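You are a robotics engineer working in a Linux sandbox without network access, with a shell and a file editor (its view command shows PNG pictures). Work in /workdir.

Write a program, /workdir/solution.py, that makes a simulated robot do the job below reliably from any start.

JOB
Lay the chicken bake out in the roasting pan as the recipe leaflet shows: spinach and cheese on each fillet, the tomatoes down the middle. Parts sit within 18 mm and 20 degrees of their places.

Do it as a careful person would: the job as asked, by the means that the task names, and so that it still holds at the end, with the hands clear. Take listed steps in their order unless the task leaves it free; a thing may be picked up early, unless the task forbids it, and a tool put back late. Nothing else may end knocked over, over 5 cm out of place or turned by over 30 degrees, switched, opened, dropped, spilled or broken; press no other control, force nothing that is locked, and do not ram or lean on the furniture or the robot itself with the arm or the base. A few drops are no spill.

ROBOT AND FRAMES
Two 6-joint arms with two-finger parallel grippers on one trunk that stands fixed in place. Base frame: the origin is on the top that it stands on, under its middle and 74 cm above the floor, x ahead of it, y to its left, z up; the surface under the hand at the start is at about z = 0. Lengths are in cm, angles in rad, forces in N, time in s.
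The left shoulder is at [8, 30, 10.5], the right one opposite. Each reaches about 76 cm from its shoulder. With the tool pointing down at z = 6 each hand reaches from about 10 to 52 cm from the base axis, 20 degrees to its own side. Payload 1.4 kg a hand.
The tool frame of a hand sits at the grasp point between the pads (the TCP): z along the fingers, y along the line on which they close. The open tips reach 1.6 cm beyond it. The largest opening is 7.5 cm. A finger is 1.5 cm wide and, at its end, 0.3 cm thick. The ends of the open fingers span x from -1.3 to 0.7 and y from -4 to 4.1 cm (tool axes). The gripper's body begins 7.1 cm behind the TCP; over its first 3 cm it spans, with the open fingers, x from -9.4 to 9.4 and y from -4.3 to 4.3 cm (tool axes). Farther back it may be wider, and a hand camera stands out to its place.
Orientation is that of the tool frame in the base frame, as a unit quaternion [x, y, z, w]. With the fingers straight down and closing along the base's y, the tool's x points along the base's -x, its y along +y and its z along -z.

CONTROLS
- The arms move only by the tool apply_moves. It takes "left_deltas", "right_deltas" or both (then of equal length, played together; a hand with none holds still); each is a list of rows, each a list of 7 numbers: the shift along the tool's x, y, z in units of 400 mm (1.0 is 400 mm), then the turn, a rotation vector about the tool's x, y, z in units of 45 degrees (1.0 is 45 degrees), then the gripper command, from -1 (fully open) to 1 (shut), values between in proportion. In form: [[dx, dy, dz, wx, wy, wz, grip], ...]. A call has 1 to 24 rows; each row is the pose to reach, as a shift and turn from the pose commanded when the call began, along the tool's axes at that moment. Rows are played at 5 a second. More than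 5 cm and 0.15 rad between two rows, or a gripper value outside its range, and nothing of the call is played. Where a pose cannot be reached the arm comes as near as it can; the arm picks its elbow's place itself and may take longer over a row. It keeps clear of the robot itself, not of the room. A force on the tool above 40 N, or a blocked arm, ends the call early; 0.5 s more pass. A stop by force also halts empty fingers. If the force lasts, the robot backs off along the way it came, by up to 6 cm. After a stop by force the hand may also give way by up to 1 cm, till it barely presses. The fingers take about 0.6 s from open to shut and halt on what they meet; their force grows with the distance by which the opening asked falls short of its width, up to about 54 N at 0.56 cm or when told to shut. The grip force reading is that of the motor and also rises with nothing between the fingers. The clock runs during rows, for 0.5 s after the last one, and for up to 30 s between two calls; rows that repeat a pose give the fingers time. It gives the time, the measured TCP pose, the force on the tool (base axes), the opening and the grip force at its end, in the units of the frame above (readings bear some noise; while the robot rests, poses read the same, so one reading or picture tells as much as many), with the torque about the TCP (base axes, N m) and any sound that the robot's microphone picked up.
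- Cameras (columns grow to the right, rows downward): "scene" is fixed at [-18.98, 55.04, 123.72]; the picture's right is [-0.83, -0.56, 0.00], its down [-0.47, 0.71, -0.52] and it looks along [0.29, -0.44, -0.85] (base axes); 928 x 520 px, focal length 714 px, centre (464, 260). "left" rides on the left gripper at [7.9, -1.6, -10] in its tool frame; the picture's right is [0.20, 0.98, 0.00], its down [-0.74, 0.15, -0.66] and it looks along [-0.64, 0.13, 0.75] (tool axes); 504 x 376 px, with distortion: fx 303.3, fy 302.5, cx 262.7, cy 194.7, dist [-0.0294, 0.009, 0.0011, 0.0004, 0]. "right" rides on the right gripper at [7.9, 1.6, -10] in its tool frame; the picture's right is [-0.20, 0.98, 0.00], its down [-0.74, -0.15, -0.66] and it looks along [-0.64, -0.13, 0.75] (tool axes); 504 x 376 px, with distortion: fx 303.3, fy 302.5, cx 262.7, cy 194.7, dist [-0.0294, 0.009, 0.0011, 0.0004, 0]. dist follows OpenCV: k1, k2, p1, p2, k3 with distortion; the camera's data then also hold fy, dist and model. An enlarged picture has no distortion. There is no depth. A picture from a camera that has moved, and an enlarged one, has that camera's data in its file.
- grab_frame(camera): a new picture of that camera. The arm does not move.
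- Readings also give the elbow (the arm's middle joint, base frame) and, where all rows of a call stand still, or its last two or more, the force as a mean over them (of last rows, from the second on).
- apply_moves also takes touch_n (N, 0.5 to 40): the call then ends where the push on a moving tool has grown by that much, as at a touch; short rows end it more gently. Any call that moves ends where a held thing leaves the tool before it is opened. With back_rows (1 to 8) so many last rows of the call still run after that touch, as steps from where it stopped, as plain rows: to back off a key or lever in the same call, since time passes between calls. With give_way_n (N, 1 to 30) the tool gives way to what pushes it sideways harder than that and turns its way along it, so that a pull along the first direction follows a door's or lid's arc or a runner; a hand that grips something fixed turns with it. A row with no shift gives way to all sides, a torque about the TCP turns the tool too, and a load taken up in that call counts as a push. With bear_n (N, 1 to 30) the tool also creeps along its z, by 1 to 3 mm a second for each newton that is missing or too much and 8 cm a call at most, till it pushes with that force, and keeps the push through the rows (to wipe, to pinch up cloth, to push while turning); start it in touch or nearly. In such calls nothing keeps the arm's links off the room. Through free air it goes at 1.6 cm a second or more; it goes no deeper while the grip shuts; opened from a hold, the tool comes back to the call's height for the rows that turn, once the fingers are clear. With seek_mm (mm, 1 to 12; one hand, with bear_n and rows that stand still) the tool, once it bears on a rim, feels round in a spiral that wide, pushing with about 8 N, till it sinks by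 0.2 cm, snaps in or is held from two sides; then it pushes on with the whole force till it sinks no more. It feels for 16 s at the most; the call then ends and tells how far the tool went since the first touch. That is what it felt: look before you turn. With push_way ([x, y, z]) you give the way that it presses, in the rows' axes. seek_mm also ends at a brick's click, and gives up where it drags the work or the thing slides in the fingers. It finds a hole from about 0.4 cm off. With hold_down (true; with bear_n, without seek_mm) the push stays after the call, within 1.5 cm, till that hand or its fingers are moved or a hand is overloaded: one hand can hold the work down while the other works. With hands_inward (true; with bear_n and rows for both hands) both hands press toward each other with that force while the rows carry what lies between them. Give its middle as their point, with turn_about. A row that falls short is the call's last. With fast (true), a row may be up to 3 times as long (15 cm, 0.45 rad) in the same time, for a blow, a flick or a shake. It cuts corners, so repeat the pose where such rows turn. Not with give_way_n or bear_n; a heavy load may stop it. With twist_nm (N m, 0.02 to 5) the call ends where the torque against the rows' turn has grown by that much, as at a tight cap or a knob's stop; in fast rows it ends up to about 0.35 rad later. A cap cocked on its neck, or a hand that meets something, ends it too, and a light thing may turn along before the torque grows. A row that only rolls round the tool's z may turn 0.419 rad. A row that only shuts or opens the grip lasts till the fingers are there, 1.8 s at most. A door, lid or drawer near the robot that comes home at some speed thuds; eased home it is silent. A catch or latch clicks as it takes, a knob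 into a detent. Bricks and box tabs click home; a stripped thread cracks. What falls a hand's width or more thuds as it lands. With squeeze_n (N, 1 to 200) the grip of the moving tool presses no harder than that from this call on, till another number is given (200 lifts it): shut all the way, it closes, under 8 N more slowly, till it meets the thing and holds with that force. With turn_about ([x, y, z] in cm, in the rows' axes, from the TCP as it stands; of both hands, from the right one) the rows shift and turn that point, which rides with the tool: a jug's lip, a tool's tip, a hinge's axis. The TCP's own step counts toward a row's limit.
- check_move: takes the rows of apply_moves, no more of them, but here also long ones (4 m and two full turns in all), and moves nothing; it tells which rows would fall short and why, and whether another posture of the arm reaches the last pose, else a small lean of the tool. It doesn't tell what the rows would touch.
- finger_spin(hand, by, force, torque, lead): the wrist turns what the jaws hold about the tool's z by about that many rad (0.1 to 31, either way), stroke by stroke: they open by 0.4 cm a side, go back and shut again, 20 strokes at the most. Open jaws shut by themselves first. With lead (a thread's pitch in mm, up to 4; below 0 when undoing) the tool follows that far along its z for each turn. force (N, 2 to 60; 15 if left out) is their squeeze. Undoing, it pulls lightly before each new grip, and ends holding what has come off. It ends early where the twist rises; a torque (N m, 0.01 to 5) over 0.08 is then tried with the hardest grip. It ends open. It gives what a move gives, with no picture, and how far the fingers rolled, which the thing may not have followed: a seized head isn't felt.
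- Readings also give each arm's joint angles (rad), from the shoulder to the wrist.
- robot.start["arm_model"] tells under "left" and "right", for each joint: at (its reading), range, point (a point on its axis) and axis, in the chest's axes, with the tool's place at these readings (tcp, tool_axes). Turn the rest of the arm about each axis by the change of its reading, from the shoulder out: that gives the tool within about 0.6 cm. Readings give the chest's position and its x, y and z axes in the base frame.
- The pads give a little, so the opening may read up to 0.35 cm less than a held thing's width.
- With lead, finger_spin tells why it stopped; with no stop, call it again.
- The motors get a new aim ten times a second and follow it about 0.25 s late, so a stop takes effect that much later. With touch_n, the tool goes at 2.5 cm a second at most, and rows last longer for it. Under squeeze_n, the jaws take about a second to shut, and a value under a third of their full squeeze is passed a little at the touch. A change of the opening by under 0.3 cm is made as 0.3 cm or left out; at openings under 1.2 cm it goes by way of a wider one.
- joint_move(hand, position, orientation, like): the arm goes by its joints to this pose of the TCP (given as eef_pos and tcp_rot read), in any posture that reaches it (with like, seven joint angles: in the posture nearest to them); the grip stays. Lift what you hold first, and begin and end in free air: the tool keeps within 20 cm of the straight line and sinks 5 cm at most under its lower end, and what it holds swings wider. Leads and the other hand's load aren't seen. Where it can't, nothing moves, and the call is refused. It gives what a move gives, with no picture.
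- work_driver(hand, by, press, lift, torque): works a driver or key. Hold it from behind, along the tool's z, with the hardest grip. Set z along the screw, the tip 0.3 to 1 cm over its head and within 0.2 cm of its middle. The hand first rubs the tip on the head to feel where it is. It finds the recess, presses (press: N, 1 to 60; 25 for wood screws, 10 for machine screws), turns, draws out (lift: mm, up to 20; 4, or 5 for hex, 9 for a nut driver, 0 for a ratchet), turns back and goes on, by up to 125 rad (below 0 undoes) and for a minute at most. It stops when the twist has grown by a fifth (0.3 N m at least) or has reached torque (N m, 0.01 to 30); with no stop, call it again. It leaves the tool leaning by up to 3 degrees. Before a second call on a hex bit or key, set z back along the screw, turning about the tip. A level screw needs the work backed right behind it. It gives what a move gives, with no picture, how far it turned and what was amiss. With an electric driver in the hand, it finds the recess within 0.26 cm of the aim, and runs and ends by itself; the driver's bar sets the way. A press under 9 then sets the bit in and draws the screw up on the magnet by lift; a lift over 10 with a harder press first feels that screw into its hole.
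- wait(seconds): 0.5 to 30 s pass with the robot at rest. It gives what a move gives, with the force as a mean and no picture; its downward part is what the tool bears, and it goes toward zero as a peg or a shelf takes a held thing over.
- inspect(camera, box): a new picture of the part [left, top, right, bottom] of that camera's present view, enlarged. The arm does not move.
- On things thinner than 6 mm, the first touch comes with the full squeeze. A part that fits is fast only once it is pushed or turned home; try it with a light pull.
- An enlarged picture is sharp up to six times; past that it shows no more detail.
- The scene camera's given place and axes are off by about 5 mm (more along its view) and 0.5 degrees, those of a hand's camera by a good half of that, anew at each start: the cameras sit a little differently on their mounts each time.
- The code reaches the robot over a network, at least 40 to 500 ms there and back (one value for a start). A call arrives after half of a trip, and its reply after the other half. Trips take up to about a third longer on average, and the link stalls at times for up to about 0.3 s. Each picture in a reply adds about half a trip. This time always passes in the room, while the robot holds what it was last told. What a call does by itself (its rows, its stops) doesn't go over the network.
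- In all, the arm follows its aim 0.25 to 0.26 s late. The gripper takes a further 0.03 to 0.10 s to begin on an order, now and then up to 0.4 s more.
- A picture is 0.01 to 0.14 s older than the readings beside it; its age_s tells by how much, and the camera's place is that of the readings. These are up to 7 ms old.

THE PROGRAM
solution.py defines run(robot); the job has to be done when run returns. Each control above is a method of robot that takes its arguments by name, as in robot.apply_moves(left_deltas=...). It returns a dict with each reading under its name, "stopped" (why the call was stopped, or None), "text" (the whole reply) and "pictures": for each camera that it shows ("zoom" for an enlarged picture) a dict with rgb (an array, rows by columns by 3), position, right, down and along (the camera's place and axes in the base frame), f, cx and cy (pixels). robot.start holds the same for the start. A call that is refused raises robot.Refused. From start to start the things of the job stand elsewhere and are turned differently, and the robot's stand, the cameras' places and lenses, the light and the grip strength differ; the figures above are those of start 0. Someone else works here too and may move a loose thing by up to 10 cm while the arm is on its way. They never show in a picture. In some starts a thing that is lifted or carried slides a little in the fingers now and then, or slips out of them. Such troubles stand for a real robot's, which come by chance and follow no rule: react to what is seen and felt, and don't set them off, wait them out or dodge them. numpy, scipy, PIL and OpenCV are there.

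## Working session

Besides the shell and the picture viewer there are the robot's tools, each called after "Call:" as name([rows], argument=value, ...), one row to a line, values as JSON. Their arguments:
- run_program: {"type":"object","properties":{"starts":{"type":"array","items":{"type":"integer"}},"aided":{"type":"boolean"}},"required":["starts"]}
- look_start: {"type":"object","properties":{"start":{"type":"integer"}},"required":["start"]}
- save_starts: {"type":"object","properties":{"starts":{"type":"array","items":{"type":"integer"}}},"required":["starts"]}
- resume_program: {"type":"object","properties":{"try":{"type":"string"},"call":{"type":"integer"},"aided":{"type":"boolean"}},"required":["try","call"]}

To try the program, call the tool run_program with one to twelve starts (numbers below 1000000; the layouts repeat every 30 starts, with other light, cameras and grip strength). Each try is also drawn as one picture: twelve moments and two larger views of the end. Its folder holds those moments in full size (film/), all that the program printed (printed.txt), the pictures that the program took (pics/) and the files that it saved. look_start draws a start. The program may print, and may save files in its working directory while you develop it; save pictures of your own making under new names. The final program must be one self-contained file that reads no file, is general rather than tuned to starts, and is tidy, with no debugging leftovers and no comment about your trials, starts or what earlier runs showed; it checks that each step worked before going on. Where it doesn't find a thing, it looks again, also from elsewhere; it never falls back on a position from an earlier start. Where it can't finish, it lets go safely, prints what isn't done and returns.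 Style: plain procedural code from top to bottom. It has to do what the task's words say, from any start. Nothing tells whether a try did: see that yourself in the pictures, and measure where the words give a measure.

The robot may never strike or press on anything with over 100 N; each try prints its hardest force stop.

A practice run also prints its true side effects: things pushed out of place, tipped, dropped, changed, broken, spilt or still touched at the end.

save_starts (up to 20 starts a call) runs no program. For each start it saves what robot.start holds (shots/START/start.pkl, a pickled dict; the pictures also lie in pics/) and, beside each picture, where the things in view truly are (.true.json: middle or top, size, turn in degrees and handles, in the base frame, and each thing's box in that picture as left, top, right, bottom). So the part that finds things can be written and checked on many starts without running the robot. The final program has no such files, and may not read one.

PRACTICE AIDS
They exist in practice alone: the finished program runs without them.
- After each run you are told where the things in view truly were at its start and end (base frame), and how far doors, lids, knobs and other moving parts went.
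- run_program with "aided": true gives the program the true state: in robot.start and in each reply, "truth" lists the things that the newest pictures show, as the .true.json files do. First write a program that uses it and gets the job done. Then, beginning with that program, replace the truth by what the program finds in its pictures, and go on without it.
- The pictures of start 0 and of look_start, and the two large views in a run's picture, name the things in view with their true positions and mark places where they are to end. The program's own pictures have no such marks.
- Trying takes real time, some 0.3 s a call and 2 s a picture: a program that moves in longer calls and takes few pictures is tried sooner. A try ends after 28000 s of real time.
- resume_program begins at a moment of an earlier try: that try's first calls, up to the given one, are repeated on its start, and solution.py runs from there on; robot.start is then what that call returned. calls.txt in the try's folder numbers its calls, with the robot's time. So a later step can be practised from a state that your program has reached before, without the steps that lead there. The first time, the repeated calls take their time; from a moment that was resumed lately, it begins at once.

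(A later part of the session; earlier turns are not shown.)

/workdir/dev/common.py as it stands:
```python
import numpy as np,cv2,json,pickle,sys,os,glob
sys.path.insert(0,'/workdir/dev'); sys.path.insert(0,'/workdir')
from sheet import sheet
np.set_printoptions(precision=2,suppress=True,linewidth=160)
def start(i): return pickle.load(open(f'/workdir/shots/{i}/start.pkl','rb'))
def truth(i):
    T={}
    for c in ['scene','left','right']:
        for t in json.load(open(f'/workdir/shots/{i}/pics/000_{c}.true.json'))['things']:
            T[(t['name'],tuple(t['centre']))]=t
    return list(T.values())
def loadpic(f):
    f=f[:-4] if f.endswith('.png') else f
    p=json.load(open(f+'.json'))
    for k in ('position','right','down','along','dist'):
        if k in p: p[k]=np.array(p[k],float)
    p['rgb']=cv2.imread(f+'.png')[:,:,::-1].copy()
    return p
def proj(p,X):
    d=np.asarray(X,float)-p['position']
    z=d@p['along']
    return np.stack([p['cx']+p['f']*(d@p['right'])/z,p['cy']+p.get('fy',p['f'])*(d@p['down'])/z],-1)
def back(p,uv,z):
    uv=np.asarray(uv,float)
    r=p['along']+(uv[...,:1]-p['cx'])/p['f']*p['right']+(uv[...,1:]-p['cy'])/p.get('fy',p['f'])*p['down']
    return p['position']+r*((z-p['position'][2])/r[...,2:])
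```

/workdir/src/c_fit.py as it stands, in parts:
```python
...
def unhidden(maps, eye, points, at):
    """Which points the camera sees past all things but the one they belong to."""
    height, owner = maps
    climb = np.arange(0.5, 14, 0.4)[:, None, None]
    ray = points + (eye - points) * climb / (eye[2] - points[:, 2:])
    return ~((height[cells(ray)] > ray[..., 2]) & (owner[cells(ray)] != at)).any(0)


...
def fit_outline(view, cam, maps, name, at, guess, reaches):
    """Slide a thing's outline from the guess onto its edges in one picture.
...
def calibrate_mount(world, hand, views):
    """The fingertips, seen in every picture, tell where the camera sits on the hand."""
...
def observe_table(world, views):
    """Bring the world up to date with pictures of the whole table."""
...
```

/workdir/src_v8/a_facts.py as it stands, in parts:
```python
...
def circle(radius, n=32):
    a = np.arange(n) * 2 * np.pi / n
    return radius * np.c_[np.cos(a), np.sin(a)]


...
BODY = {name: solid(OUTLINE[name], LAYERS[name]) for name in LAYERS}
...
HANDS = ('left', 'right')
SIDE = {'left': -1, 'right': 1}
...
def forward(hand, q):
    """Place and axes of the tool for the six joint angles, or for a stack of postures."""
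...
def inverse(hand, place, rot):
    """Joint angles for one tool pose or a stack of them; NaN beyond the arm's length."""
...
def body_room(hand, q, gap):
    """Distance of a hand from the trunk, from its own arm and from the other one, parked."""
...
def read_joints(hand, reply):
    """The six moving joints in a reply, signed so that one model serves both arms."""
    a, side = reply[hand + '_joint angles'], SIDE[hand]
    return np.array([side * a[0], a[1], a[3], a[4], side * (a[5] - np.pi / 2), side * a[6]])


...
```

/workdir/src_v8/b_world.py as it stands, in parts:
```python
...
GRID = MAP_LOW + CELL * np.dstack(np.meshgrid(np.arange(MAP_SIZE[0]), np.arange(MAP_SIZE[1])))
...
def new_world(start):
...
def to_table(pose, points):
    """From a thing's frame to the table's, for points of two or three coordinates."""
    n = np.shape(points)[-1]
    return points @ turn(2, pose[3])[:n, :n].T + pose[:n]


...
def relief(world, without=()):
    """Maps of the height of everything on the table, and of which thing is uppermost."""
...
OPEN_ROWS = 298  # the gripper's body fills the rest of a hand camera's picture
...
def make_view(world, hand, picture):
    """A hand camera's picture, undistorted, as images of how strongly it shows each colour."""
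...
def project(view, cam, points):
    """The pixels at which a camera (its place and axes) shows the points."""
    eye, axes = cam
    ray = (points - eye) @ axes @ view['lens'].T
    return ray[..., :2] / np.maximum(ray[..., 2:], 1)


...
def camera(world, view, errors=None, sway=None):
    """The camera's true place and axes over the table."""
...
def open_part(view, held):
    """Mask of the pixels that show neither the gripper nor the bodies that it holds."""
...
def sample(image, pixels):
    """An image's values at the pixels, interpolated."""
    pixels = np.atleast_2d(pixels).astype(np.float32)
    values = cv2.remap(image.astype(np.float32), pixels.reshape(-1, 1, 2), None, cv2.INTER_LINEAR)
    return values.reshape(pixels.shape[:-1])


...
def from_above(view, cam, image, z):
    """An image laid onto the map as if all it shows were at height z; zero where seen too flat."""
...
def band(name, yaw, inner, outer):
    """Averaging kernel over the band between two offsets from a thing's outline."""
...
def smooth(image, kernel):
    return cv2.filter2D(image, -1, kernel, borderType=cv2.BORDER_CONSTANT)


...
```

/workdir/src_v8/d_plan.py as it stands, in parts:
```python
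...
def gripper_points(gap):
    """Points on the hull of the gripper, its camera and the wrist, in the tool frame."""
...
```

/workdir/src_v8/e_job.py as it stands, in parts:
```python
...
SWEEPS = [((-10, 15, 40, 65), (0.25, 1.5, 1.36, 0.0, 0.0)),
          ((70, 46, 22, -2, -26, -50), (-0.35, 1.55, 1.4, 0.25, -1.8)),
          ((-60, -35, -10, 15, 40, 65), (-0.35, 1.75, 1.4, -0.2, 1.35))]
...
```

Call:
run_program(starts=[20,21,22,23,24])

```text
start 20: the program ran to its end; ended at 2449 s after 1792 calls; force stops 0; side effects: none; picture: runs/020_start20/film.png
truly, at the start (base frame, cm): foil-lined roasting pan middle [34.0, -5.2, 2.0], turned -86.0 degrees; raw chicken fillet middle [41.6, 28.8, 1.5], turned -1.0 degrees; spinach portion middle [47.3, -30.3, 1.2], turned -90.0 degrees; mozzarella round middle [47.3, -37.7, 1.2], turned -90.0 degrees; red cherry tomato middle [33.9, -44.7, 1.7], turned -90.0 degrees; raw chicken fillet middle [42.1, 19.8, 1.5], turned -173.0 degrees; spinach portion middle [40.6, -30.3, 1.2], turned -40.0 degrees; cheddar round middle [33.9, -37.7, 1.2], turned -90.0 degrees; yellow cherry tomato middle [45.9, -47.9, 1.7], turned -25.0 degrees; raw chicken fillet middle [26.0, 29.1, 1.5], turned 124.0 degrees; spinach portion middle [33.9, -30.3, 1.2], turned 10.0 degrees; cheddar round middle [10.0, -46.5, 0.8], turned -136.0 degrees; yellow cherry tomato middle [40.6, -44.7, 1.7], turned -90.0 degrees; raw chicken fillet middle [28.5, 19.2, 1.5], turned 179.0 degrees; spinach portion middle [27.2, -30.3, 1.2], turned 60.0 degrees; mozzarella round middle [40.6, -37.7, 1.2], turned -90.0 degrees
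truly, at the end (base frame, cm): foil-lined roasting pan middle [34.0, -5.2, 2.0], turned -86.0 degrees; raw chicken fillet middle [39.2, 1.7, 1.5], turned -86.0 degrees; spinach portion middle [28.2, 1.0, 3.4], turned -1.0 degrees; mozzarella round middle [29.3, -11.7, 5.0], turned -39.0 degrees; red cherry tomato middle [33.3, 4.7, 1.7], turned -74.0 degrees; raw chicken fillet middle [28.9, -11.9, 1.5], turned -87.0 degrees; spinach portion middle [39.9, -11.1, 3.4], turned -8.0 degrees; cheddar round middle [40.3, -10.8, 5.0], turned -49.0 degrees; yellow cherry tomato middle [34.5, -8.4, 1.7], turned 87.0 degrees; raw chicken fillet middle [28.2, 0.7, 1.5], turned -87.0 degrees; spinach portion middle [29.1, -11.6, 3.4], turned 50.0 degrees; cheddar round middle [10.0, -46.5, 0.8], turned -136.0 degrees; yellow cherry tomato middle [33.7, -1.9, 1.7], turned -33.0 degrees; raw chicken fillet middle [39.8, -11.2, 1.5], turned -87.0 degrees; spinach portion middle [38.9, 1.8, 3.4], turned -156.0 degrees; mozzarella round middle [38.8, 1.9, 5.0], turned 68.0 degrees
Not done: cheddar at (-6.5, -5.5)

start 21: the program ran to its end; ended at 1351 s after 1149 calls; force stops 0; side effects: none; picture: runs/020_start21/film.png
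truly, at the start (base frame, cm): foil-lined roasting pan middle [26.8, 10.1, 2.0], turned -12.0 degrees; raw chicken fillet middle [34.8, 44.8, 1.5], turned 5.0 degrees; spinach portion middle [42.3, -15.3, 1.2], turned -90.0 degrees; mozzarella round middle [42.3, -22.7, 1.2], turned -90.0 degrees; red cherry tomato middle [28.9, -29.7, 1.7], turned -90.0 degrees; raw chicken fillet middle [36.2, 35.9, 1.5], turned -167.0 degrees; spinach portion middle [35.6, -15.3, 1.2], turned -40.0 degrees; cheddar round middle [28.9, -22.7, 1.2], turned -90.0 degrees; yellow cherry tomato middle [42.3, -29.7, 1.7], turned -90.0 degrees; raw chicken fillet middle [19.9, 43.3, 1.5], turned 53.0 degrees; spinach portion middle [28.9, -15.3, 1.2], turned 10.0 degrees; cheddar round middle [20.6, -21.9, 1.2], turned -94.0 degrees; yellow cherry tomato middle [35.0, -28.3, 1.7], turned -133.0 degrees; raw chicken fillet middle [22.7, 33.8, 1.5], turned -175.0 degrees; spinach portion middle [22.2, -15.3, 1.2], turned 60.0 degrees; mozzarella round middle [35.6, -22.7, 1.2], turned -90.0 degrees
truly, at the end (base frame, cm): foil-lined roasting pan middle [26.8, 10.1, 2.0], turned -12.0 degrees; raw chicken fillet middle [32.1, 3.4, 1.5], turned -14.0 degrees; spinach portion middle [19.1, 6.2, 3.4], turned 19.0 degrees; mozzarella round middle [32.0, 3.7, 5.0], turned 45.0 degrees; red cherry tomato middle [17.2, 11.9, 1.7], turned -18.0 degrees; raw chicken fillet middle [34.2, 14.2, 1.5], turned -11.0 degrees; spinach portion middle [32.2, 3.7, 3.4], turned -20.0 degrees; cheddar round middle [34.2, 14.1, 5.0], turned 55.0 degrees; yellow cherry tomato middle [23.7, 10.9, 1.7], turned 14.0 degrees; raw chicken fillet middle [21.7, 16.9, 1.5], turned -13.0 degrees; spinach portion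 middle [34.5, 14.1, 3.4], turned -70.0 degrees; cheddar round middle [19.2, 6.0, 5.0], turned -31.0 degrees; yellow cherry tomato middle [30.3, 9.5, 1.7], turned -78.0 degrees; raw chicken fillet middle [19.1, 6.1, 1.5], turned -13.0 degrees; spinach portion middle [21.5, 16.9, 3.4], turned -14.0 degrees; mozzarella round middle [21.4, 16.8, 5.0], turned 86.0 degrees
The chicken bake is laid out.

start 22: the program ran to its end; ended at 1362 s after 1114 calls; force stops 0; side effects: none; picture: runs/020_start22/film.png
truly, at the start (base frame, cm): foil-lined roasting pan middle [34.3, 23.1, 2.0], turned -85.0 degrees; raw chicken fillet middle [42.8, 56.8, 1.5], turned -10.0 degrees; spinach portion middle [47.3, -0.3, 1.2], turned -90.0 degrees; mozzarella round middle [47.3, -7.7, 1.2], turned -90.0 degrees; red cherry tomato middle [33.9, -14.7, 1.7], turned -90.0 degrees; raw chicken fillet middle [41.9, 47.9, 1.5], turned 178.0 degrees; spinach portion middle [40.6, -0.3, 1.2], turned -40.0 degrees; cheddar round middle [33.9, -7.7, 1.2], turned -90.0 degrees; yellow cherry tomato middle [47.3, -14.7, 1.7], turned -90.0 degrees; raw chicken fillet middle [29.3, 58.3, 1.5], turned -2.0 degrees; spinach portion middle [33.9, -0.3, 1.2], turned 10.0 degrees; cheddar round middle [27.2, -7.7, 1.2], turned -90.0 degrees; yellow cherry tomato middle [40.6, -14.7, 1.7], turned -90.0 degrees; raw chicken fillet middle [28.3, 49.3, 1.5], turned 170.0 degrees; spinach portion middle [27.2, -0.3, 1.2], turned 60.0 degrees; mozzarella round middle [40.6, -7.7, 1.2], turned -90.0 degrees
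truly, at the end (base frame, cm): foil-lined roasting pan middle [34.3, 23.1, 2.0], turned -85.0 degrees; raw chicken fillet middle [40.3, 17.2, 1.5], turned -84.0 degrees; spinach portion middle [28.1, 29.3, 3.4], turned 62.0 degrees; mozzarella round middle [29.5, 16.5, 5.0], turned -58.0 degrees; red cherry tomato middle [35.2, 13.6, 1.7], turned 93.0 degrees; raw chicken fillet middle [38.9, 30.3, 1.5], turned -85.0 degrees; spinach portion middle [40.3, 17.2, 3.4], turned -104.0 degrees; cheddar round middle [28.1, 29.3, 5.0], turned -139.0 degrees; yellow cherry tomato middle [34.6, 19.8, 1.7], turned 147.0 degrees; raw chicken fillet middle [29.3, 16.0, 1.5], turned -84.0 degrees; spinach portion middle [39.0, 30.4, 3.4], turned 58.0 degrees; cheddar round middle [40.4, 17.3, 5.0], turned -58.0 degrees; yellow cherry tomato middle [33.7, 26.5, 1.7], turned -42.0 degrees; raw chicken fillet middle [28.1, 29.4, 1.5], turned -85.0 degrees; spinach portion middle [29.3, 16.2, 3.4], turned 75.0 degrees; mozzarella round middle [39.0, 30.3, 5.0], turned 71.0 degrees
The chicken bake is laid out.

start 23: the program ran to its end; ended at 1304 s after 1168 calls; force stops 0; side effects: none; picture: runs/020_start23/film.png
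truly, at the start (base frame, cm): foil-lined roasting pan middle [35.8, -1.2, 2.0], turned -95.0 degrees; raw chicken fillet middle [42.7, 32.4, 1.5], turned -8.0 degrees; spinach portion middle [47.3, -25.3, 1.2], turned -90.0 degrees; mozzarella round middle [47.3, -32.7, 1.2], turned -90.0 degrees; red cherry tomato middle [31.4, -38.4, 1.7], turned -31.0 degrees; raw chicken fillet middle [42.0, 23.4, 1.5], turned 180.0 degrees; spinach portion middle [40.6, -25.3, 1.2], turned -40.0 degrees; cheddar round middle [33.9, -32.7, 1.2], turned -90.0 degrees; yellow cherry tomato middle [50.0, -40.9, 1.7], turned 125.0 degrees; raw chicken fillet middle [29.1, 33.3, 1.5], turned 0.0 degrees; spinach portion middle [33.9, -25.3, 1.2], turned 10.0 degrees; cheddar round middle [15.7, -30.4, 0.8], turned -14.0 degrees; yellow cherry tomato middle [40.6, -39.7, 1.7], turned -90.0 degrees; raw chicken fillet middle [28.4, 24.4, 1.5], turned 172.0 degrees; spinach portion middle [26.0, -22.9, 1.2], turned -135.0 degrees; mozzarella round middle [40.6, -32.7, 1.2], turned -90.0 degrees
truly, at the end (base frame, cm): foil-lined roasting pan middle [35.8, -1.2, 2.0], turned -95.0 degrees; raw chicken fillet middle [29.9, -7.2, 1.5], turned -94.0 degrees; spinach portion middle [29.8, -7.1, 3.4], turned -9.0 degrees; mozzarella round middle [29.7, -7.1, 5.0], turned -42.0 degrees; red cherry tomato middle [36.7, 8.9, 1.7], turned 162.0 degrees; raw chicken fillet middle [40.6, -8.2, 1.5], turned -94.0 degrees; spinach portion middle [40.8, -8.1, 3.4], turned -47.0 degrees; cheddar round middle [40.7, -8.1, 5.0], turned -50.0 degrees; yellow cherry tomato middle [35.5, -4.6, 1.7], turned -148.0 degrees; raw chicken fillet middle [41.9, 4.8, 1.5], turned -94.0 degrees; spinach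 portion middle [41.9, 4.8, 3.4], turned -71.0 degrees; cheddar round middle [30.7, 5.5, 5.0], turned 3.0 degrees; yellow cherry tomato middle [36.1, 2.1, 1.7], turned -90.0 degrees; raw chicken fillet middle [30.7, 5.3, 1.5], turned -95.0 degrees; spinach portion middle [30.7, 5.4, 3.4], turned -106.0 degrees; mozzarella round middle [41.5, 4.7, 5.0], turned -162.0 degrees
The chicken bake is laid out.

start 24: the program ran to its end; ended at 1436 s after 1195 calls; force stops 0; side effects: none; picture: runs/020_start24/film.png
truly, at the start (base frame, cm): foil-lined roasting pan middle [37.3, 3.4, 2.0], turned -91.0 degrees; raw chicken fillet middle [39.3, 38.2, 1.5], turned -7.0 degrees; spinach portion middle [47.3, -20.3, 1.2], turned -90.0 degrees; mozzarella round middle [47.3, -27.7, 1.2], turned -90.0 degrees; red cherry tomato middle [35.2, -32.6, 1.7], turned -18.0 degrees; raw chicken fillet middle [38.9, 29.2, 1.5], turned -179.0 degrees; spinach portion middle [40.6, -20.3, 1.2], turned -40.0 degrees; cheddar round middle [33.9, -27.7, 1.2], turned -90.0 degrees; yellow cherry tomato middle [48.3, -33.0, 1.7], turned -63.0 degrees; raw chicken fillet middle [25.8, 38.9, 1.5], turned 1.0 degrees; spinach portion middle [33.9, -20.3, 1.2], turned 10.0 degrees; cheddar round middle [27.2, -27.7, 1.2], turned -90.0 degrees; yellow cherry tomato middle [40.8, -33.3, 1.7], turned 24.0 degrees; raw chicken fillet middle [25.3, 29.9, 1.5], turned 173.0 degrees; spinach portion middle [27.2, -20.3, 1.2], turned 60.0 degrees; mozzarella round middle [40.6, -27.7, 1.2], turned -90.0 degrees
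truly, at the end (base frame, cm): foil-lined roasting pan middle [37.3, 3.4, 2.0], turned -91.0 degrees; raw chicken fillet middle [31.7, -2.8, 1.5], turned -90.0 degrees; spinach portion middle [31.7, 10.0, 3.4], turned -106.0 degrees; mozzarella round middle [31.9, -2.9, 5.0], turned -51.0 degrees; red cherry tomato middle [37.6, 13.2, 1.7], turned 54.0 degrees; raw chicken fillet middle [42.7, -3.5, 1.5], turned -92.0 degrees; spinach portion middle [42.6, -3.6, 3.4], turned -97.0 degrees; cheddar round middle [31.8, 10.0, 5.0], turned 79.0 degrees; yellow cherry tomato middle [37.3, 0.2, 1.7], turned -62.0 degrees; raw chicken fillet middle [43.2, 9.8, 1.5], turned -91.0 degrees; spinach portion middle [31.6, -2.7, 3.4], turned 33.0 degrees; cheddar round middle [42.7, -3.0, 5.0], turned 37.0 degrees; yellow cherry tomato middle [37.1, 6.9, 1.7], turned -169.0 degrees; raw chicken fillet middle [32.0, 9.8, 1.5], turned -91.0 degrees; spinach portion middle [43.1, 9.9, 3.4], turned 76.0 degrees; mozzarella round middle [43.0, 10.1, 5.0], turned -50.0 degrees
The chicken bake is laid out.
```

View /workdir/runs/020_start20/film.png

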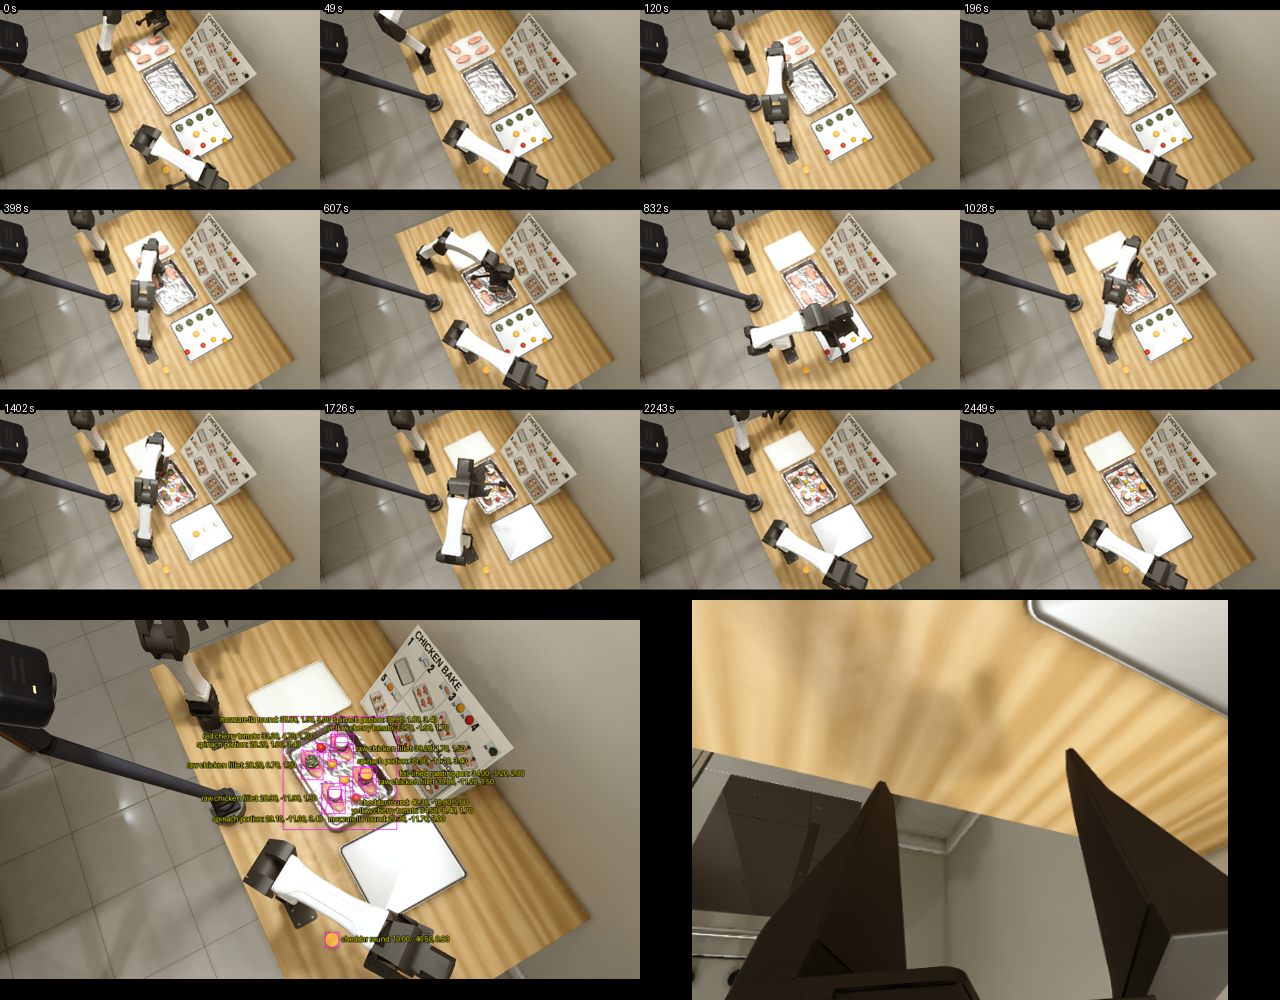

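```bash
cd /workdir; ls runs/020_start20; ls runs/020_start20/pics | wc -l; ls runs/020_start20/pics | head -6; head -c 700 runs/020_start20/calls.txt; cat runs/020_start20/pics/$(ls runs/020_start20/pics | grep json | sed -n 5p); cat dev/sv.py dev/rp.py
```

```text
calls.txt
film
film.png
pics
printed.txt
solution.py
574
000_left.json
000_left.png
000_right.json
000_right.png
000_scene.json
000_scene.png
1 0.2 s check_move
2 3.8 s apply_moves
3 4.2 s check_move
4 6.2 s apply_moves
5 6.5 s check_move
6 8.3 s apply_moves
7 9.6 s wait
8 9.9 s grab_frame
9 10.5 s check_move
10 12.9 s apply_moves
11 14.2 s wait
12 14.5 s grab_frame
13 15.1 s check_move
14 17.4 s apply_moves
15 18.7 s wait
16 19.0 s grab_frame
17 19.5 s check_move
18 21.9 s apply_moves
19 23.1 s wait
20 23.5 s grab_frame
21 24.0 s check_move
22 27.4 s apply_moves
23 27.6 s check_move
24 31.0 s apply_moves
25 32.3 s wait
26 33.6 s wait
27 33.9 s grab_frame
28 34.3 s check_move
29 36.5 s apply_moves
30 37.8 s wait
31 38.1 s grab_frame
32 38.6 s check_move
33 40.8 s apply_moves
34 42.1 s wait
35 42.3 s grab_frame
36 42.9 s check_move{"position": [26.62, 22.55, 23.21], "right": [0.0477, 0.9988, -0.0098], "down": [0.7368, -0.0285, 0.6755], "along": [0.6744, -0.0395, -0.7373], "f": 303.3, "cx": 262.7, "cy": 194.7, "fy": 302.5, "dist": [-0.0294, 0.009, 0.0011, 0.0004, 0], "model": "radial", "age_s": 0.048}from rp import *
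import time,resource
for run in sys.argv[1:]:
    s,log=pickle.load(open(f'/workdir/runs/{run}/log.pkl','rb'));w=new_world(s);V=[];T={}
    for k,kw,r in log:
        if k=='grab_frame':
            h=kw['camera'];p=dict(r['pictures'][h]);p['rgb']=cv2.imdecode(p['rgb'],1);V.append(make_view(w,h,p))
            for t in r.get('truth') or []:
                if t['name'] in NM: T[NM[t['name']],tuple(t['centre'])]=tpose(t)
            if len(V)==32: break
        elif 'left_eef_pos' in r: w['reply']=r
    del log;t0=time.time()
    for h in HANDS: calibrate_mount(w,h,[v for v in V if v['hand']==h])
    observe_table(w,V);bad=[];E=[]
    for t in w['things']:
        p=pose_of(w,t);c=[q for (n,_),q in T.items() if n==t['name']]
        e=min([np.linalg.norm(q[:3]-p[:3])+3*abs(wrap(q[3]-p[3]))*(t['name']=='fillet') for q in c]+[99]);E.append(e)
        if e>.6: bad.append((t['name'],p.round(1),round(e,1)))
    print(run,dict(Counter(t['name'] for t in things_named(w,*PIECES))-NEEDED),dict(NEEDED-Counter(t['name'] for t in w['things'])),len(w['things']),'err %.2f'%np.median(E),bad,'minseen',min(t['seen'] for t in w['things']),'%.0fs'%(time.time()-t0),resource.getrusage(0).ru_maxrss//1024,'MB',flush=True);del V
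from common import *
import solution as S
from solution import *
NM={'raw chicken fillet':'fillet','spinach portion':'spinach','mozzarella round':'mozzarella','cheddar round':'cheddar','red cherry tomato':'red tomato','yellow cherry tomato':'yellow tomato','foil-lined roasting pan':'pan','steel tray':'topping tray','white tray':'fillet tray'}
def tpose(t): return np.r_[t['centre'][:2],t['foot_top_z'][0],np.radians(t['yaw'])*(NM[t['name']] in VESSELS+['fillet'])]
def loadlog(d):
    s,log=pickle.load(open(f'/workdir/runs/{d}/log.pkl','rb'))
    for k,kw,r in log:
        for p in r.get('pictures',{}).values(): p['rgb']=cv2.imdecode(p['rgb'],1)
    return s,log
def views_of(s,log):
    w=new_world(s)
    for n,(k,kw,r) in enumerate(log):
        if k=='grab_frame':
            h=kw['camera'];v=make_view(w,h,r['pictures'][h]);v.update(n=n+1,truth=r.get('truth'),pic=r['pictures'][h],reply=w['reply']);yield v
        elif 'left_eef_pos' in r: w['reply']=r
```

```bash
cd /workdir/dev && cat sheet.py; python - <<'E'
from common import *
ims=[]
for f in sorted(glob.glob('../runs/020_start20/pics/*_right.png')+glob.glob('../runs/020_start20/pics/*_left.png'),key=lambda f:int(os.path.basename(f).split('_')[0])):
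    p=loadpic(f);X=np.array([10,-46.5,.8]);uv=proj(p,X)
    if (X-p['position'])@p['along']>0 and -40<uv[0]<544 and -40<uv[1]<376:
        print(os.path.basename(f),uv,p['position'],'steep %.2f'%(np.linalg.norm(X[:2]-p['position'][:2])/(p['position'][2]-1.9)))
        im=p['rgb'][:,:,::-1].copy();cv2.circle(im,tuple(uv.astype(int)),35,(255,0,0),1);ims.append(im)
while len(ims)%3: ims.append(ims[0]*0)
cv2.imwrite('/tmp/c20.png',np.vstack([np.hstack(ims[i:i+3]) for i in range(0,min(len(ims),9),3)]))
E
```

```text
import cv2,numpy as np,sys
def sheet(files,out,cols=2,scale=1.0,labels=None):
    ims=[]
    for i,f in enumerate(files):
        im=cv2.imread(f) if isinstance(f,str) else f.copy()
        if scale!=1: im=cv2.resize(im,None,fx=scale,fy=scale,interpolation=cv2.INTER_AREA if scale<1 else cv2.INTER_CUBIC)
        if labels: cv2.putText(im,str(labels[i]),(5,20),0,0.6,(0,255,255),2)
        ims.append(im)
    h=max(i.shape[0] for i in ims);w=max(i.shape[1] for i in ims)
    rows=(len(ims)+cols-1)//cols
    S=np.zeros((rows*h,cols*w,3),np.uint8)
    for k,im in enumerate(ims):
        S[k//cols*h:k//cols*h+im.shape[0],k%cols*w:k%cols*w+im.shape[1]]=im
    cv2.imwrite(out,S)
023_left.png [ 20.73 297.69] [13.56  9.29 23.34] steep 2.61
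032_left.png [368.38 209.45] [25.59 15.46 41.08] steep 1.63
037_left.png [315.15 322.15] [29.74 24.7  41.02] steep 1.89
148_right.png [494.71 114.11] [  8.27 -54.03  41.17] steep 0.20
155_right.png [142.83 194.59] [ 26.78 -39.47  34.03] steep 0.57
159_right.png [123.02 246.77] [ 28.9  -29.83  34.14] steep 0.78
164_right.png [ 79.22 285.57] [ 26.66 -20.08  34.32] steep 0.96
168_right.png [ 16.22 307.8 ] [ 20.39 -12.14  34.25] steep 1.11
209_left.png [-16.9  353.66] [36.48  8.48 17.9 ] steep 3.81
230_left.png [-12.44 355.97] [36.69  8.52 18.09] steep 3.78
581_left.png [348.74 258.86] [27.87 19.17 41.04] steep 1.74
585_left.png [283.35 365.23] [30.26 28.99 41.11] steep 1.99
674_right.png [540.48  79.9 ] [ 14.13 -52.89  41.18] steep 0.19
678_right.png [477.41 137.97] [  4.16 -54.21  41.27] steep 0.25
684_right.png [141.69 170.93] [ 24.84 -43.09  34.07] steep 0.47
688_right.png [134.88 228.04] [ 28.56 -33.91  34.09] steep 0.70
692_right.png [ 99.54 273.04] [ 28.03 -23.7   34.28] steep 0.90
696_right.png [ 43.79 302.05] [ 23.26 -14.93  34.3 ] steep 1.06
701_right.png [-32.53 315.18] [15.28 -9.02 34.24] steep 1.17
1262_left.png [ 77.61 312.77] [11.49  8.65 23.27] steep 2.58
1268_left.png [379.97 177.24] [24.06 13.29 40.98] steep 1.57
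1272_left.png [331.41 294.49] [29.04 22.19 41.  ] steep 1.82
1317_left.png [-34.92 -37.83] [-0.55  7.46 34.41] steep 1.69
1368_right.png [510.01  99.89] [ 10.67 -53.59  41.2 ] steep 0.18
1374_right.png [138.83 207.32] [ 27.61 -37.29  34.15] steep 0.62
1378_right.png [115.44 257.46] [ 28.55 -27.24  34.19] steep 0.83
1382_right.png [ 66.34 293.47] [ 25.33 -17.82  34.3 ] steep 1.00
1386_right.png [ -2.19 313.09] [ 18.38 -10.82  34.3 ] steep 1.13
1418_left.png [-31.53 284.71] [15.32  9.92 23.23] steep 2.66
1425_left.png [358.29 234.9 ] [26.73 17.18 41.01] steep 1.68
1429_left.png [298.34 342.59] [30.12 26.58 41.11] steep 1.93
1523_right.png [481.71 126.77] [  6.17 -54.05  41.18] steep 0.22
1529_right.png [143.27 183.37] [ 25.81 -41.31  34.07] steep 0.52
1533_right.png [128.96 236.96] [ 28.69 -31.85  34.1 ] steep 0.74
1537_right.png [ 91.98 280.73] [ 27.22 -21.7   34.2 ] steep 0.93
1541_right.png [ 31.07 306.79] [ 21.66 -13.46  34.29] steep 1.08
1573_left.png [ 21.97 297.04] [13.59  9.06 23.36] steep 2.59
1580_left.png [367.63 208.1 ] [25.57 15.3  41.07] steep 1.63
1584_left.png [313.7  320.49] [29.66 24.56 41.17] steep 1.88
1679_right.png [498.36 112.59] [  8.21 -53.93  41.24] steep 0.19
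1686_right.png [142.56 195.33] [ 26.74 -39.54  34.04] steep 0.56
1690_right.png [124.27 247.6 ] [ 28.72 -29.64  34.07] steep 0.78
1694_right.png [ 80.91 287.05] [ 26.4  -19.86  34.27] steep 0.97
1698_right.png [ 17.97 310.79] [ 20.22 -12.14  34.31] steep 1.11
1736_left.png [347.22 257.21] [27.73 18.88 40.88] steep 1.74
1740_left.png [282.31 363.16] [30.24 28.71 40.96] steep 1.99
1828_right.png [537.74  79.04] [ 14.03 -52.58  41.23] steep 0.19
1833_right.png [469.92 139.28] [  3.94 -53.97  41.09] steep 0.25
1840_right.png [143.51 171.58] [ 24.7  -42.96  34.09] steep 0.47
1844_right.png [134.76 228.1 ] [ 28.45 -33.8   34.12] steep 0.70
1848_right.png [ 99.78 273.09] [ 27.9  -23.69  34.29] steep 0.90
1852_right.png [ 46.76 302.65] [ 22.99 -14.83  34.24] steep 1.06
1856_right.png [-30.86 315.88] [15.05 -8.95 34.28] steep 1.17
```

View /tmp/c20.png

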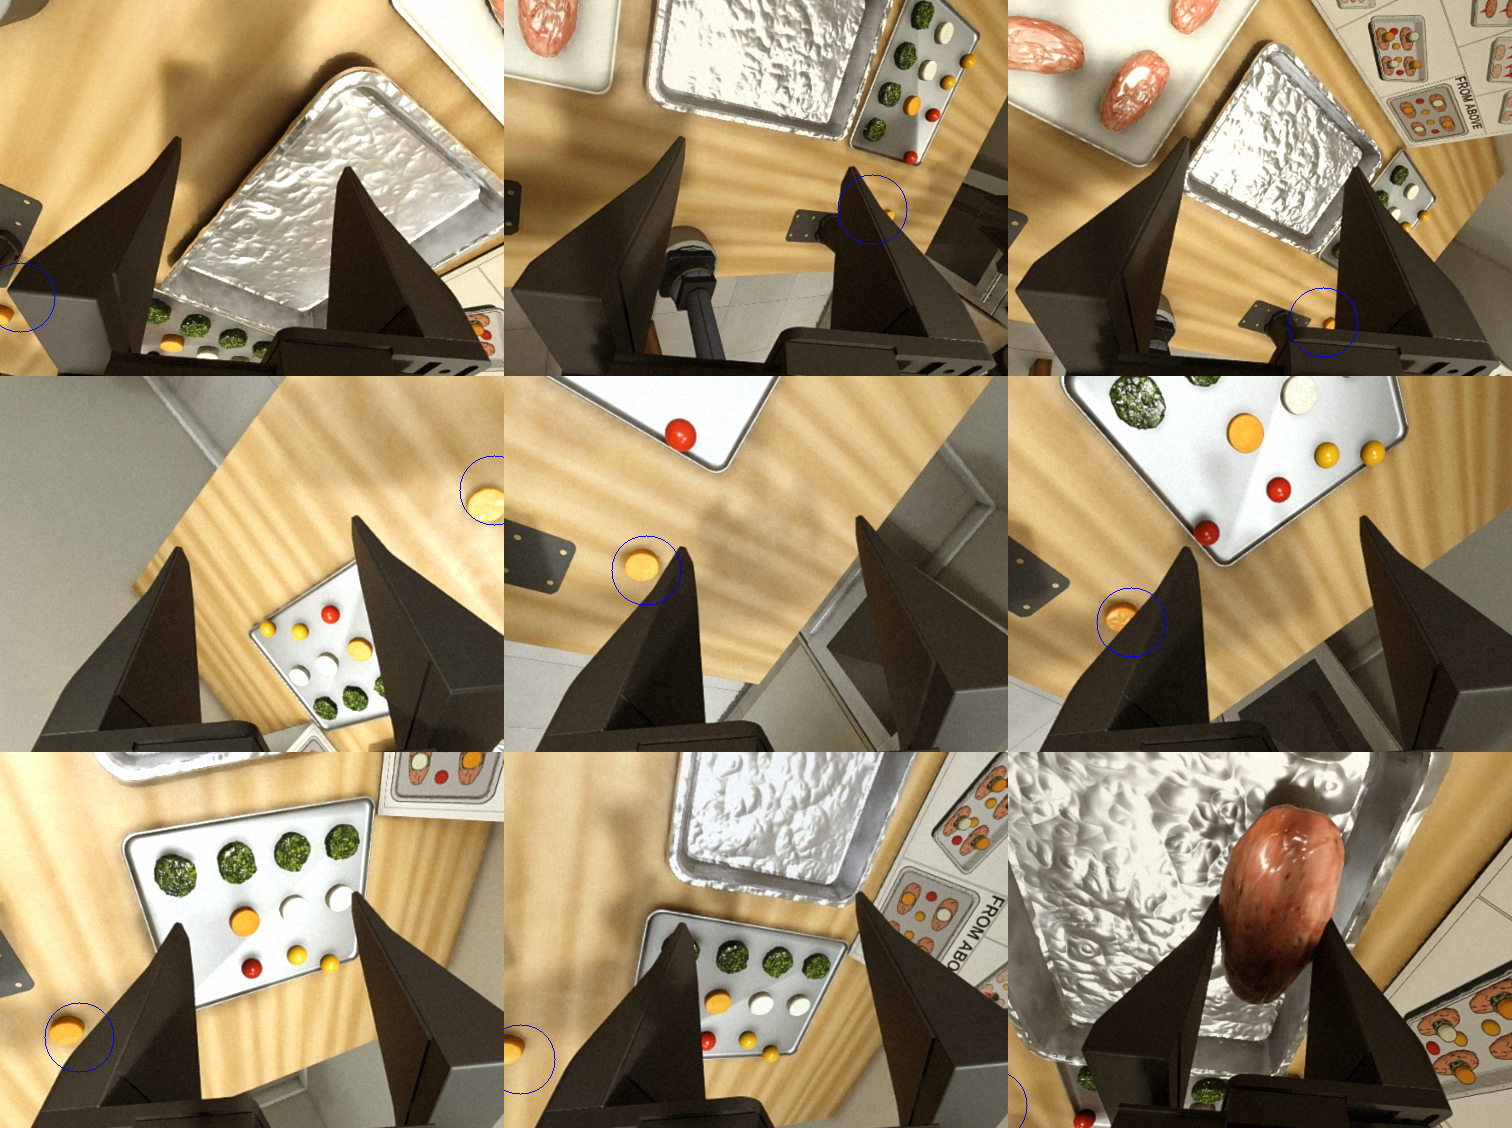

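Call:
save_starts(starts=[20,21,22,23,24])

```text
shots/20: start.pkl, pics/000_scene.true.json, pics/000_right.true.json, pics/000_left.true.json
shots/21: start.pkl, pics/000_scene.true.json, pics/000_right.true.json, pics/000_left.true.json
shots/22: start.pkl, pics/000_scene.true.json, pics/000_right.true.json, pics/000_left.true.json
shots/23: start.pkl, pics/000_scene.true.json, pics/000_right.true.json, pics/000_left.true.json
shots/24: start.pkl, pics/000_scene.true.json, pics/000_right.true.json, pics/000_left.true.json
```

```bash
cd /workdir/dev && cat > pv.py <<'E'
"""views of an unaided run, rebuilt from its pictures"""
from rp import *
def pic_views(run,s,w,lo=0,hi=10**9):
    M={}
    for h in HANDS:
        p=s['pictures'][h];P,R=forward(h,read_joints(h,s))
        M[h]=((p['position']-P)@R,R.T@np.array([p['right'],p['down'],p['along']]).T)
    fs=sorted(glob.glob(f'/workdir/runs/{run}/pics/*_right.png')+glob.glob(f'/workdir/runs/{run}/pics/*_left.png'),key=lambda f:int(os.path.basename(f).split('_')[0]))
    for f in fs:
        n=int(os.path.basename(f).split('_')[0]);h=f.split('_')[-1][:-4]
        if n==0 or not lo<=n<=hi: continue
        p=loadpic(f);R=Rotation.from_matrix(np.array([p['right'],p['down'],p['along']]).T@M[h][1].T).as_matrix();q=inverse(h,p['position']-R@M[h][0],R);d=SIDE[h]
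        w['reply']={h+'_joint angles':[d*q[0],q[1],0,q[2],q[3],d*q[4]+np.pi/2,d*q[5]],h+'_finger_gap':7.5}
        v=make_view(w,h,p);v.update(n=n,pic=p);yield v
E
python - <<'E'
from pv import *
s=start(20);w=new_world(s);V=list(pic_views('020_start20',s,w,0,190));print(len(V),[v['n'] for v in V])
V=V[:32]
for h in HANDS: calibrate_mount(w,h,[v for v in V if v['hand']==h])
observe_table(w,V);print(Counter(t['name'] for t in w['things']))
X=np.array([10,-46.5,0,0.]);maps=relief(w)
for v in V+list(pic_views('020_start20',s,w,670,700))+list(pic_views('020_start20',s,w,1365,1385))+list(pic_views('020_start20',s,w,1520,1540)):
    cam=camera(w,v)
    if sample(v['open'],project(v,cam,to_table(X,BODY['cheddar']))).mean()<.1: continue
    ink=from_above(v,cam,v['orange']*v['open'],1.9);a=smooth(ink,band('cheddar',0,-9,-.15));b=smooth(ink,band('cheddar',0,.5,1.2));near=np.linalg.norm(GRID-X[:2],axis=2)<2.5
    k=np.unravel_index(((a-b)*near).argmax(),a.shape);px=project(v,cam,np.r_[GRID[k],1.9])
    f=fit_outline(v,cam,maps,'cheddar',-1,X,(10,6,4))
    print(v['n'],'in %.2f out %.2f'%(a[k],b[k]),'hue %.2f'%np.median(sample(v['hue'],px+circle(6))),'rgb',v['pic']['rgb'][int(px[1]),int(px[0])],'wood',v['pic']['rgb'][int(px[1])-30,int(px[0])-10],'shown %.2f share %.2f'%(f['shown'],f['share']),f['pose'],w['cast']['right'])
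E
```

```text
33 [9, 14, 19, 23, 32, 37, 42, 46, 51, 56, 65, 70, 75, 79, 86, 90, 103, 108, 112, 117, 125, 130, 134, 139, 143, 148, 155, 159, 164, 168, 173, 177, 187]
Counter({'fillet': 4, 'spinach': 4, 'red tomato': 2, 'yellow tomato': 2, 'mozzarella': 2, 'pan': 1, 'fillet tray': 1, 'topping tray': 1, 'cheddar': 1})
148 in 1.04 out 0.60 hue 0.10 rgb [255 242 153] wood [200 162 106] shown 0.64 share 0.72 [ 10.05 -46.7    0.05  -0.  ] [-0.01  0.03]
155 in 1.35 out 0.66 hue 0.26 rgb [255 217 108] wood [237 209 154] shown 0.61 share 1.00 [  9.97 -46.49   0.09  -0.  ] [-0.01  0.03]
159 in 1.07 out 0.69 hue 0.52 rgb [136 104  58] wood [211 176 118] shown 0.00 share 0.00 [ 10.  -46.5   0.    0. ] [-0.01  0.03]
164 in 1.46 out 0.74 hue 0.46 rgb [118  53   3] wood [228 190 126] shown 0.43 share 1.00 [ 10.01 -46.63   0.04  -0.  ] [-0.01  0.03]
168 in 0.50 out 0.32 hue 0.36 rgb [245 185  72] wood [171 137  86] shown 0.00 share 0.00 [ 10.  -46.5   0.    0. ] [-0.01  0.03]
678 in 0.94 out 0.63 hue 0.66 rgb [222 192 147] wood [215 182 127] shown 1.00 share 0.50 [  9.89 -46.72   0.08   0.  ] [-0.01  0.03]
684 in 1.34 out 0.72 hue 0.23 rgb [254 217 117] wood [230 204 154] shown 0.82 share 0.74 [ 10.02 -46.49   0.2   -0.  ] [-0.01  0.03]
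688 in 1.16 out 0.66 hue 0.51 rgb [144 105  55] wood [237 204 144] shown 0.00 share 0.00 [ 10.  -46.5   0.    0. ] [-0.01  0.03]
692 in 1.27 out 0.77 hue 0.49 rgb [123  98  54] wood [184 151  97] shown 0.00 share 0.00 [ 10.  -46.5   0.    0. ] [-0.01  0.03]
696 in 1.53 out 0.44 hue 0.41 rgb [180 117  38] wood [184 153 100] shown 0.39 share 1.00 [  9.98 -46.54   0.01   0.  ] [-0.01  0.03]
1368 in 0.98 out 0.62 hue 0.60 rgb [164 111  32] wood [187 158 109] shown 0.43 share 0.83 [ 10.05 -46.66   0.04  -0.  ] [-0.01  0.03]
1374 in 1.39 out 0.66 hue 0.19 rgb [255 206  72] wood [248 212 152] shown 0.50 share 1.00 [  9.82 -46.51   0.05  -0.  ] [-0.01  0.03]
1378 in 1.13 out 0.76 hue 0.51 rgb [153 120  73] wood [195 157  97] shown 0.00 share 0.00 [ 10.  -46.5   0.    0. ] [-0.01  0.03]
1382 in 1.58 out 0.58 hue 0.34 rgb [238 175  62] wood [198 164 111] shown 0.43 share 1.00 [  9.94 -46.6    0.03   0.  ] [-0.01  0.03]
1523 in 1.07 out 0.65 hue 0.10 rgb [255 238 149] wood [220 187 135] shown 0.86 share 0.58 [  9.96 -46.79   0.07   0.  ] [-0.01  0.03]
1529 in 1.30 out 0.63 hue 0.24 rgb [247 208 105] wood [235 208 157] shown 0.68 share 0.89 [  9.91 -46.47   0.11  -0.  ] [-0.01  0.03]
1533 in 1.16 out 0.72 hue 0.48 rgb [136  92  44] wood [209 180 124] shown 0.00 share 0.00 [ 10.  -46.5   0.    0. ] [-0.01  0.03]
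1537 in 1.25 out 0.74 hue 0.51 rgb [118  82  41] wood [195 158  99] shown 0.00 share 0.00 [ 10.  -46.5   0.    0. ] [-0.01  0.03]
```

```bash
cd /workdir/dev && cat > cov.py <<'E'
from rp import *
s0=start(0);w0=new_world(s0);LENS=np.array([[303.3,0,262.7],[0,303.3,194.7],[0,0,1]])
def vw(h,q):
    v={'hand':h,'q':np.array(q),'sway':np.zeros(6),'lens':LENS,'gap':7.5,'light':np.zeros((OPEN_ROWS,504))};v['open']=open_part(v,[]);return v
MAPS=relief(w0)
def cover(h,q):
    v=vw(h,q);cam=camera(w0,v);sh=from_above(v,cam,v['open'],1.0)
    ok=smooth(sh,band('cheddar',0,-.5,.7))>.85
    pts=np.dstack([GRID[::4,::4],np.ones(GRID[::4,::4].shape[:2])]).reshape(-1,3)
    un=unhidden(MAPS,cam[0],pts,-1).reshape(GRID[::4,::4].shape[:2])
    return ok[::4,::4]&un
def poses(sweeps,off):
    for h in HANDS:
        m=[SIDE[h],1,1,1,SIDE[h],SIDE[h]]
        for angles,rest in sweeps:
            for a in angles: yield h,np.r_[np.radians(a+off),rest]*m
def show(C):
    G=GRID[::4,::4]
    print('      '+''.join('%-10d'%y for y in range(78,-68,-20)))
    for c in range(60,3,-3): print('x=%3d '%G[0,c,0]+''.join(str(min(9,C[r,c])) for r in range(146,-1,-2)))
if __name__=='__main__':
    for off in (0,-10): show(sum(cover(h,q).astype(int) for h,q in poses(SWEEPS,off)))
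E
python cov.py
```

```text
      78        58        38        18        -2        -22       -42       -62       
x= 56 00011222233333344544543333656565545555445555545565666333345545443333332220
x= 53 10002222333333345554454335566667655556464655556756666533454455543333333220
x= 50 11001223333333345665544445678766756778646877556667886544345565543333333320
x= 47 22211222334444334666665555677687777788989887777776886554566667433444433220
x= 44 22222223333333445677777667897987888899999998888678799766777786544333333320
x= 41 22222223344443445678877879998987889999989999988788899978778976544344443320
x= 38 22222222344445555778867777797699999999989999999996797777768877555544453220
x= 35 22222222455565555556666665778778999999989999999877877566667665555566554220
x= 32 22333333345555634455554345557777899999999999998777655544455554436665543330
x= 29 12222222334554455433344544566567799999999999998775664445433344555445433220
x= 26 12222223333333334444334555666577678999999999986765665555433444433333333220
x= 23 00222233332333322344542466576667766779999987667756665654445332223333233330
x= 20 00013333333332222232334565666666655677768776556656565554433232222233333330
x= 17 00011223333223222334244445675676655556656655556665676565543322111322333320
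x= 14 01111112222211111224443212444776554545646545455666443434444312111112222210
x= 11 11111111122211111113310000123344556555444555655433333000233311001112221110
x=  8 11111111111111100022200000111223443344323443344443211000022330000011111110
x=  5 11111111110000000021100000111122222222202222222222111000002220000000011110
x=  2 00011111100000000001000001111112222210000012222221111100001110000000001110
      78        58        38        18        -2        -22       -42       -62       
x= 56 11122223332333344433345556654333455456666554565333456555543334443333233330
x= 53 11222233333335445433345687556444477776666677774444665686543334544533333330
x= 50 12222333333545554454445787655555666888787778667555556788544454455545333330
x= 47 12223333333346665544457987655666789978767879998666556789754444566653333330
x= 44 12223333333345666564567998876778979989666989979877677899765455667543333330
x= 41 01222333444455678666669998898789998898989899799987797899966666886554444430
x= 38 11123334333445677865777778888999999989989989999999888887787568876544333430
x= 35 22223344444555577555665568788999999999999999999999887885566556776555444440
x= 32 22222344555555545556433345567779999999999999999977756554335665555455555550
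x= 29 22222245555653444434432234545767788899999998887767545422234433444356665540
x= 26 22233334455545542223333323445656567769999967765656544223332222245555554430
x= 23 22222233444433343333224333443456556665686566655653333332322333443334444330
x= 20 22222233323333223344333433544544455545586545554444443233232332222333333330
x= 17 22222333322332222233454344445454434455646554434455445445553232222233223330
x= 14 01223333333232223234432233333444332334424433344433444443455422211232333330
x= 11 00012333332211111223320111122233322222222222223333332110344431111112233330
x=  8 01111112222211111133200000111222222221000122222222211000023331001112222210
x=  5 01111111122111100022100000111112222111000111222221111000012230000111221110
x=  2 11111111111010000011100001111111111110000011112111111100011210000000111110
```

```bash
cd /workdir/dev && cat > cov2.py <<'E'
from cov import *
G=GRID[::4,::4];r=np.linalg.norm(G-[6,-30],axis=2)
reg=(G[...,0]>=3)&(G[...,0]<=26)&(G[...,1]<-32)&(G[...,1]>-64)&(r>8.5)&(MAPS[0][::4,::4]==0)
base={o:sum(cover(h,q).astype(int) for h,q in poses(SWEEPS,o)) for o in (0,-10)}
val=lambda C: np.minimum(C,4)[reg].mean()-2*(C[reg]<2).mean()-(C[reg]<3).mean()
print([val(b) for b in base.values()])
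rng=np.random.default_rng(int(sys.argv[1]));R=[]
import time;t=time.time()
while time.time()-t<240:
    rest=np.round([rng.uniform(-.4,.45),rng.uniform(1.2,2.),rng.uniform(.9,1.42),rng.uniform(-.5,.5),rng.uniform(-1.85,1.85)],2)
    q=np.r_[-1.,rest];p,Rr=forward('right',q);pts=gripper_points(7.5)@Rr.T+p
    if pts[:,2].min()<15 or body_room('right',q,7.5)<3 or np.linalg.norm(p[:2]-[6,-30])>36: continue
    C={a:cover('right',np.r_[np.radians(a),rest]).astype(int) for a in range(-110,-15,10)}
    best=max(((val(base[0]+sum(C[a] for a in A))+val(base[-10]+sum(C[a-10] for a in A)))/2,A) for A in [tuple(range(a,a+3*d,d)) for a in range(-100,-50,10) for d in (10,20,30) if a+2*d<=-20])
    R.append((best[0],best[1],rest,p))
R.sort(key=lambda x:-x[0]);print(len(R))
for x in R[:8]: print('%.2f'%x[0],*x[1:])
E
(python cov2.py 1 > /tmp/a.txt & python cov2.py 2 > /tmp/b.txt; wait); cat /tmp/a.txt /tmp/b.txt
```

```text
[np.float64(0.714710252600297), np.float64(1.3595839524517088)]
907
3.34 (-60, -40, -20) [-0.16  1.68  1.42  0.17  1.27] [ 20.94 -50.81  19.53]
3.31 (-100, -80, -60) [-0.28  1.79  1.38 -0.09  1.8 ] [ 24.7  -48.45  20.76]
3.26 (-60, -40, -20) [-0.38  1.74  1.38  0.33  1.43] [ 17.86 -50.82  23.18]
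3.26 (-80, -70, -60) [-0.34  1.69  1.41  0.02  1.44] [ 22.48 -48.21  24.01]
3.23 (-70, -50, -30) [-0.19  1.61  1.4   0.02  1.22] [ 23.52 -50.26  22.69]
3.23 (-100, -90, -80) [-0.27  1.98  1.37 -0.35  1.75] [ 26.19 -43.37  17.04]
3.23 (-70, -60, -50) [-0.21  1.77  1.41  0.15  1.78] [ 21.54 -50.93  18.61]
3.23 (-80, -60, -40) [-0.36  1.77  1.36 -0.06  1.13] [ 22.5  -46.5   22.23]
[np.float64(0.714710252600297), np.float64(1.3595839524517088)]
880
3.37 (-60, -40, -20) [-0.39  1.9   1.4   0.13  0.76] [ 16.72 -45.12  18.03]
3.29 (-60, -40, -20) [-0.35  1.61  1.39  0.31  1.67] [ 19.51 -52.72  27.05]
3.28 (-90, -70, -50) [-0.38  1.92  1.38 -0.07  1.64] [ 22.55 -45.53  18.73]
3.28 (-60, -40, -20) [-0.2   1.54  1.41  0.31  1.67] [ 20.91 -54.9   25.27]
3.25 (-70, -60, -50) [-0.33  1.74  1.4   0.24  1.84] [ 20.06 -51.59  22.48]
3.23 (-60, -40, -20) [-0.36  1.86  1.3   0.23  1.22] [ 18.89 -49.65  19.3 ]
3.23 (-60, -40, -20) [-0.33  1.72  1.37  0.32  1.42] [ 18.58 -51.63  22.75]
3.22 (-70, -60, -50) [-0.25  1.71  1.41 -0.    1.22] [ 22.52 -48.08  21.2 ]
```

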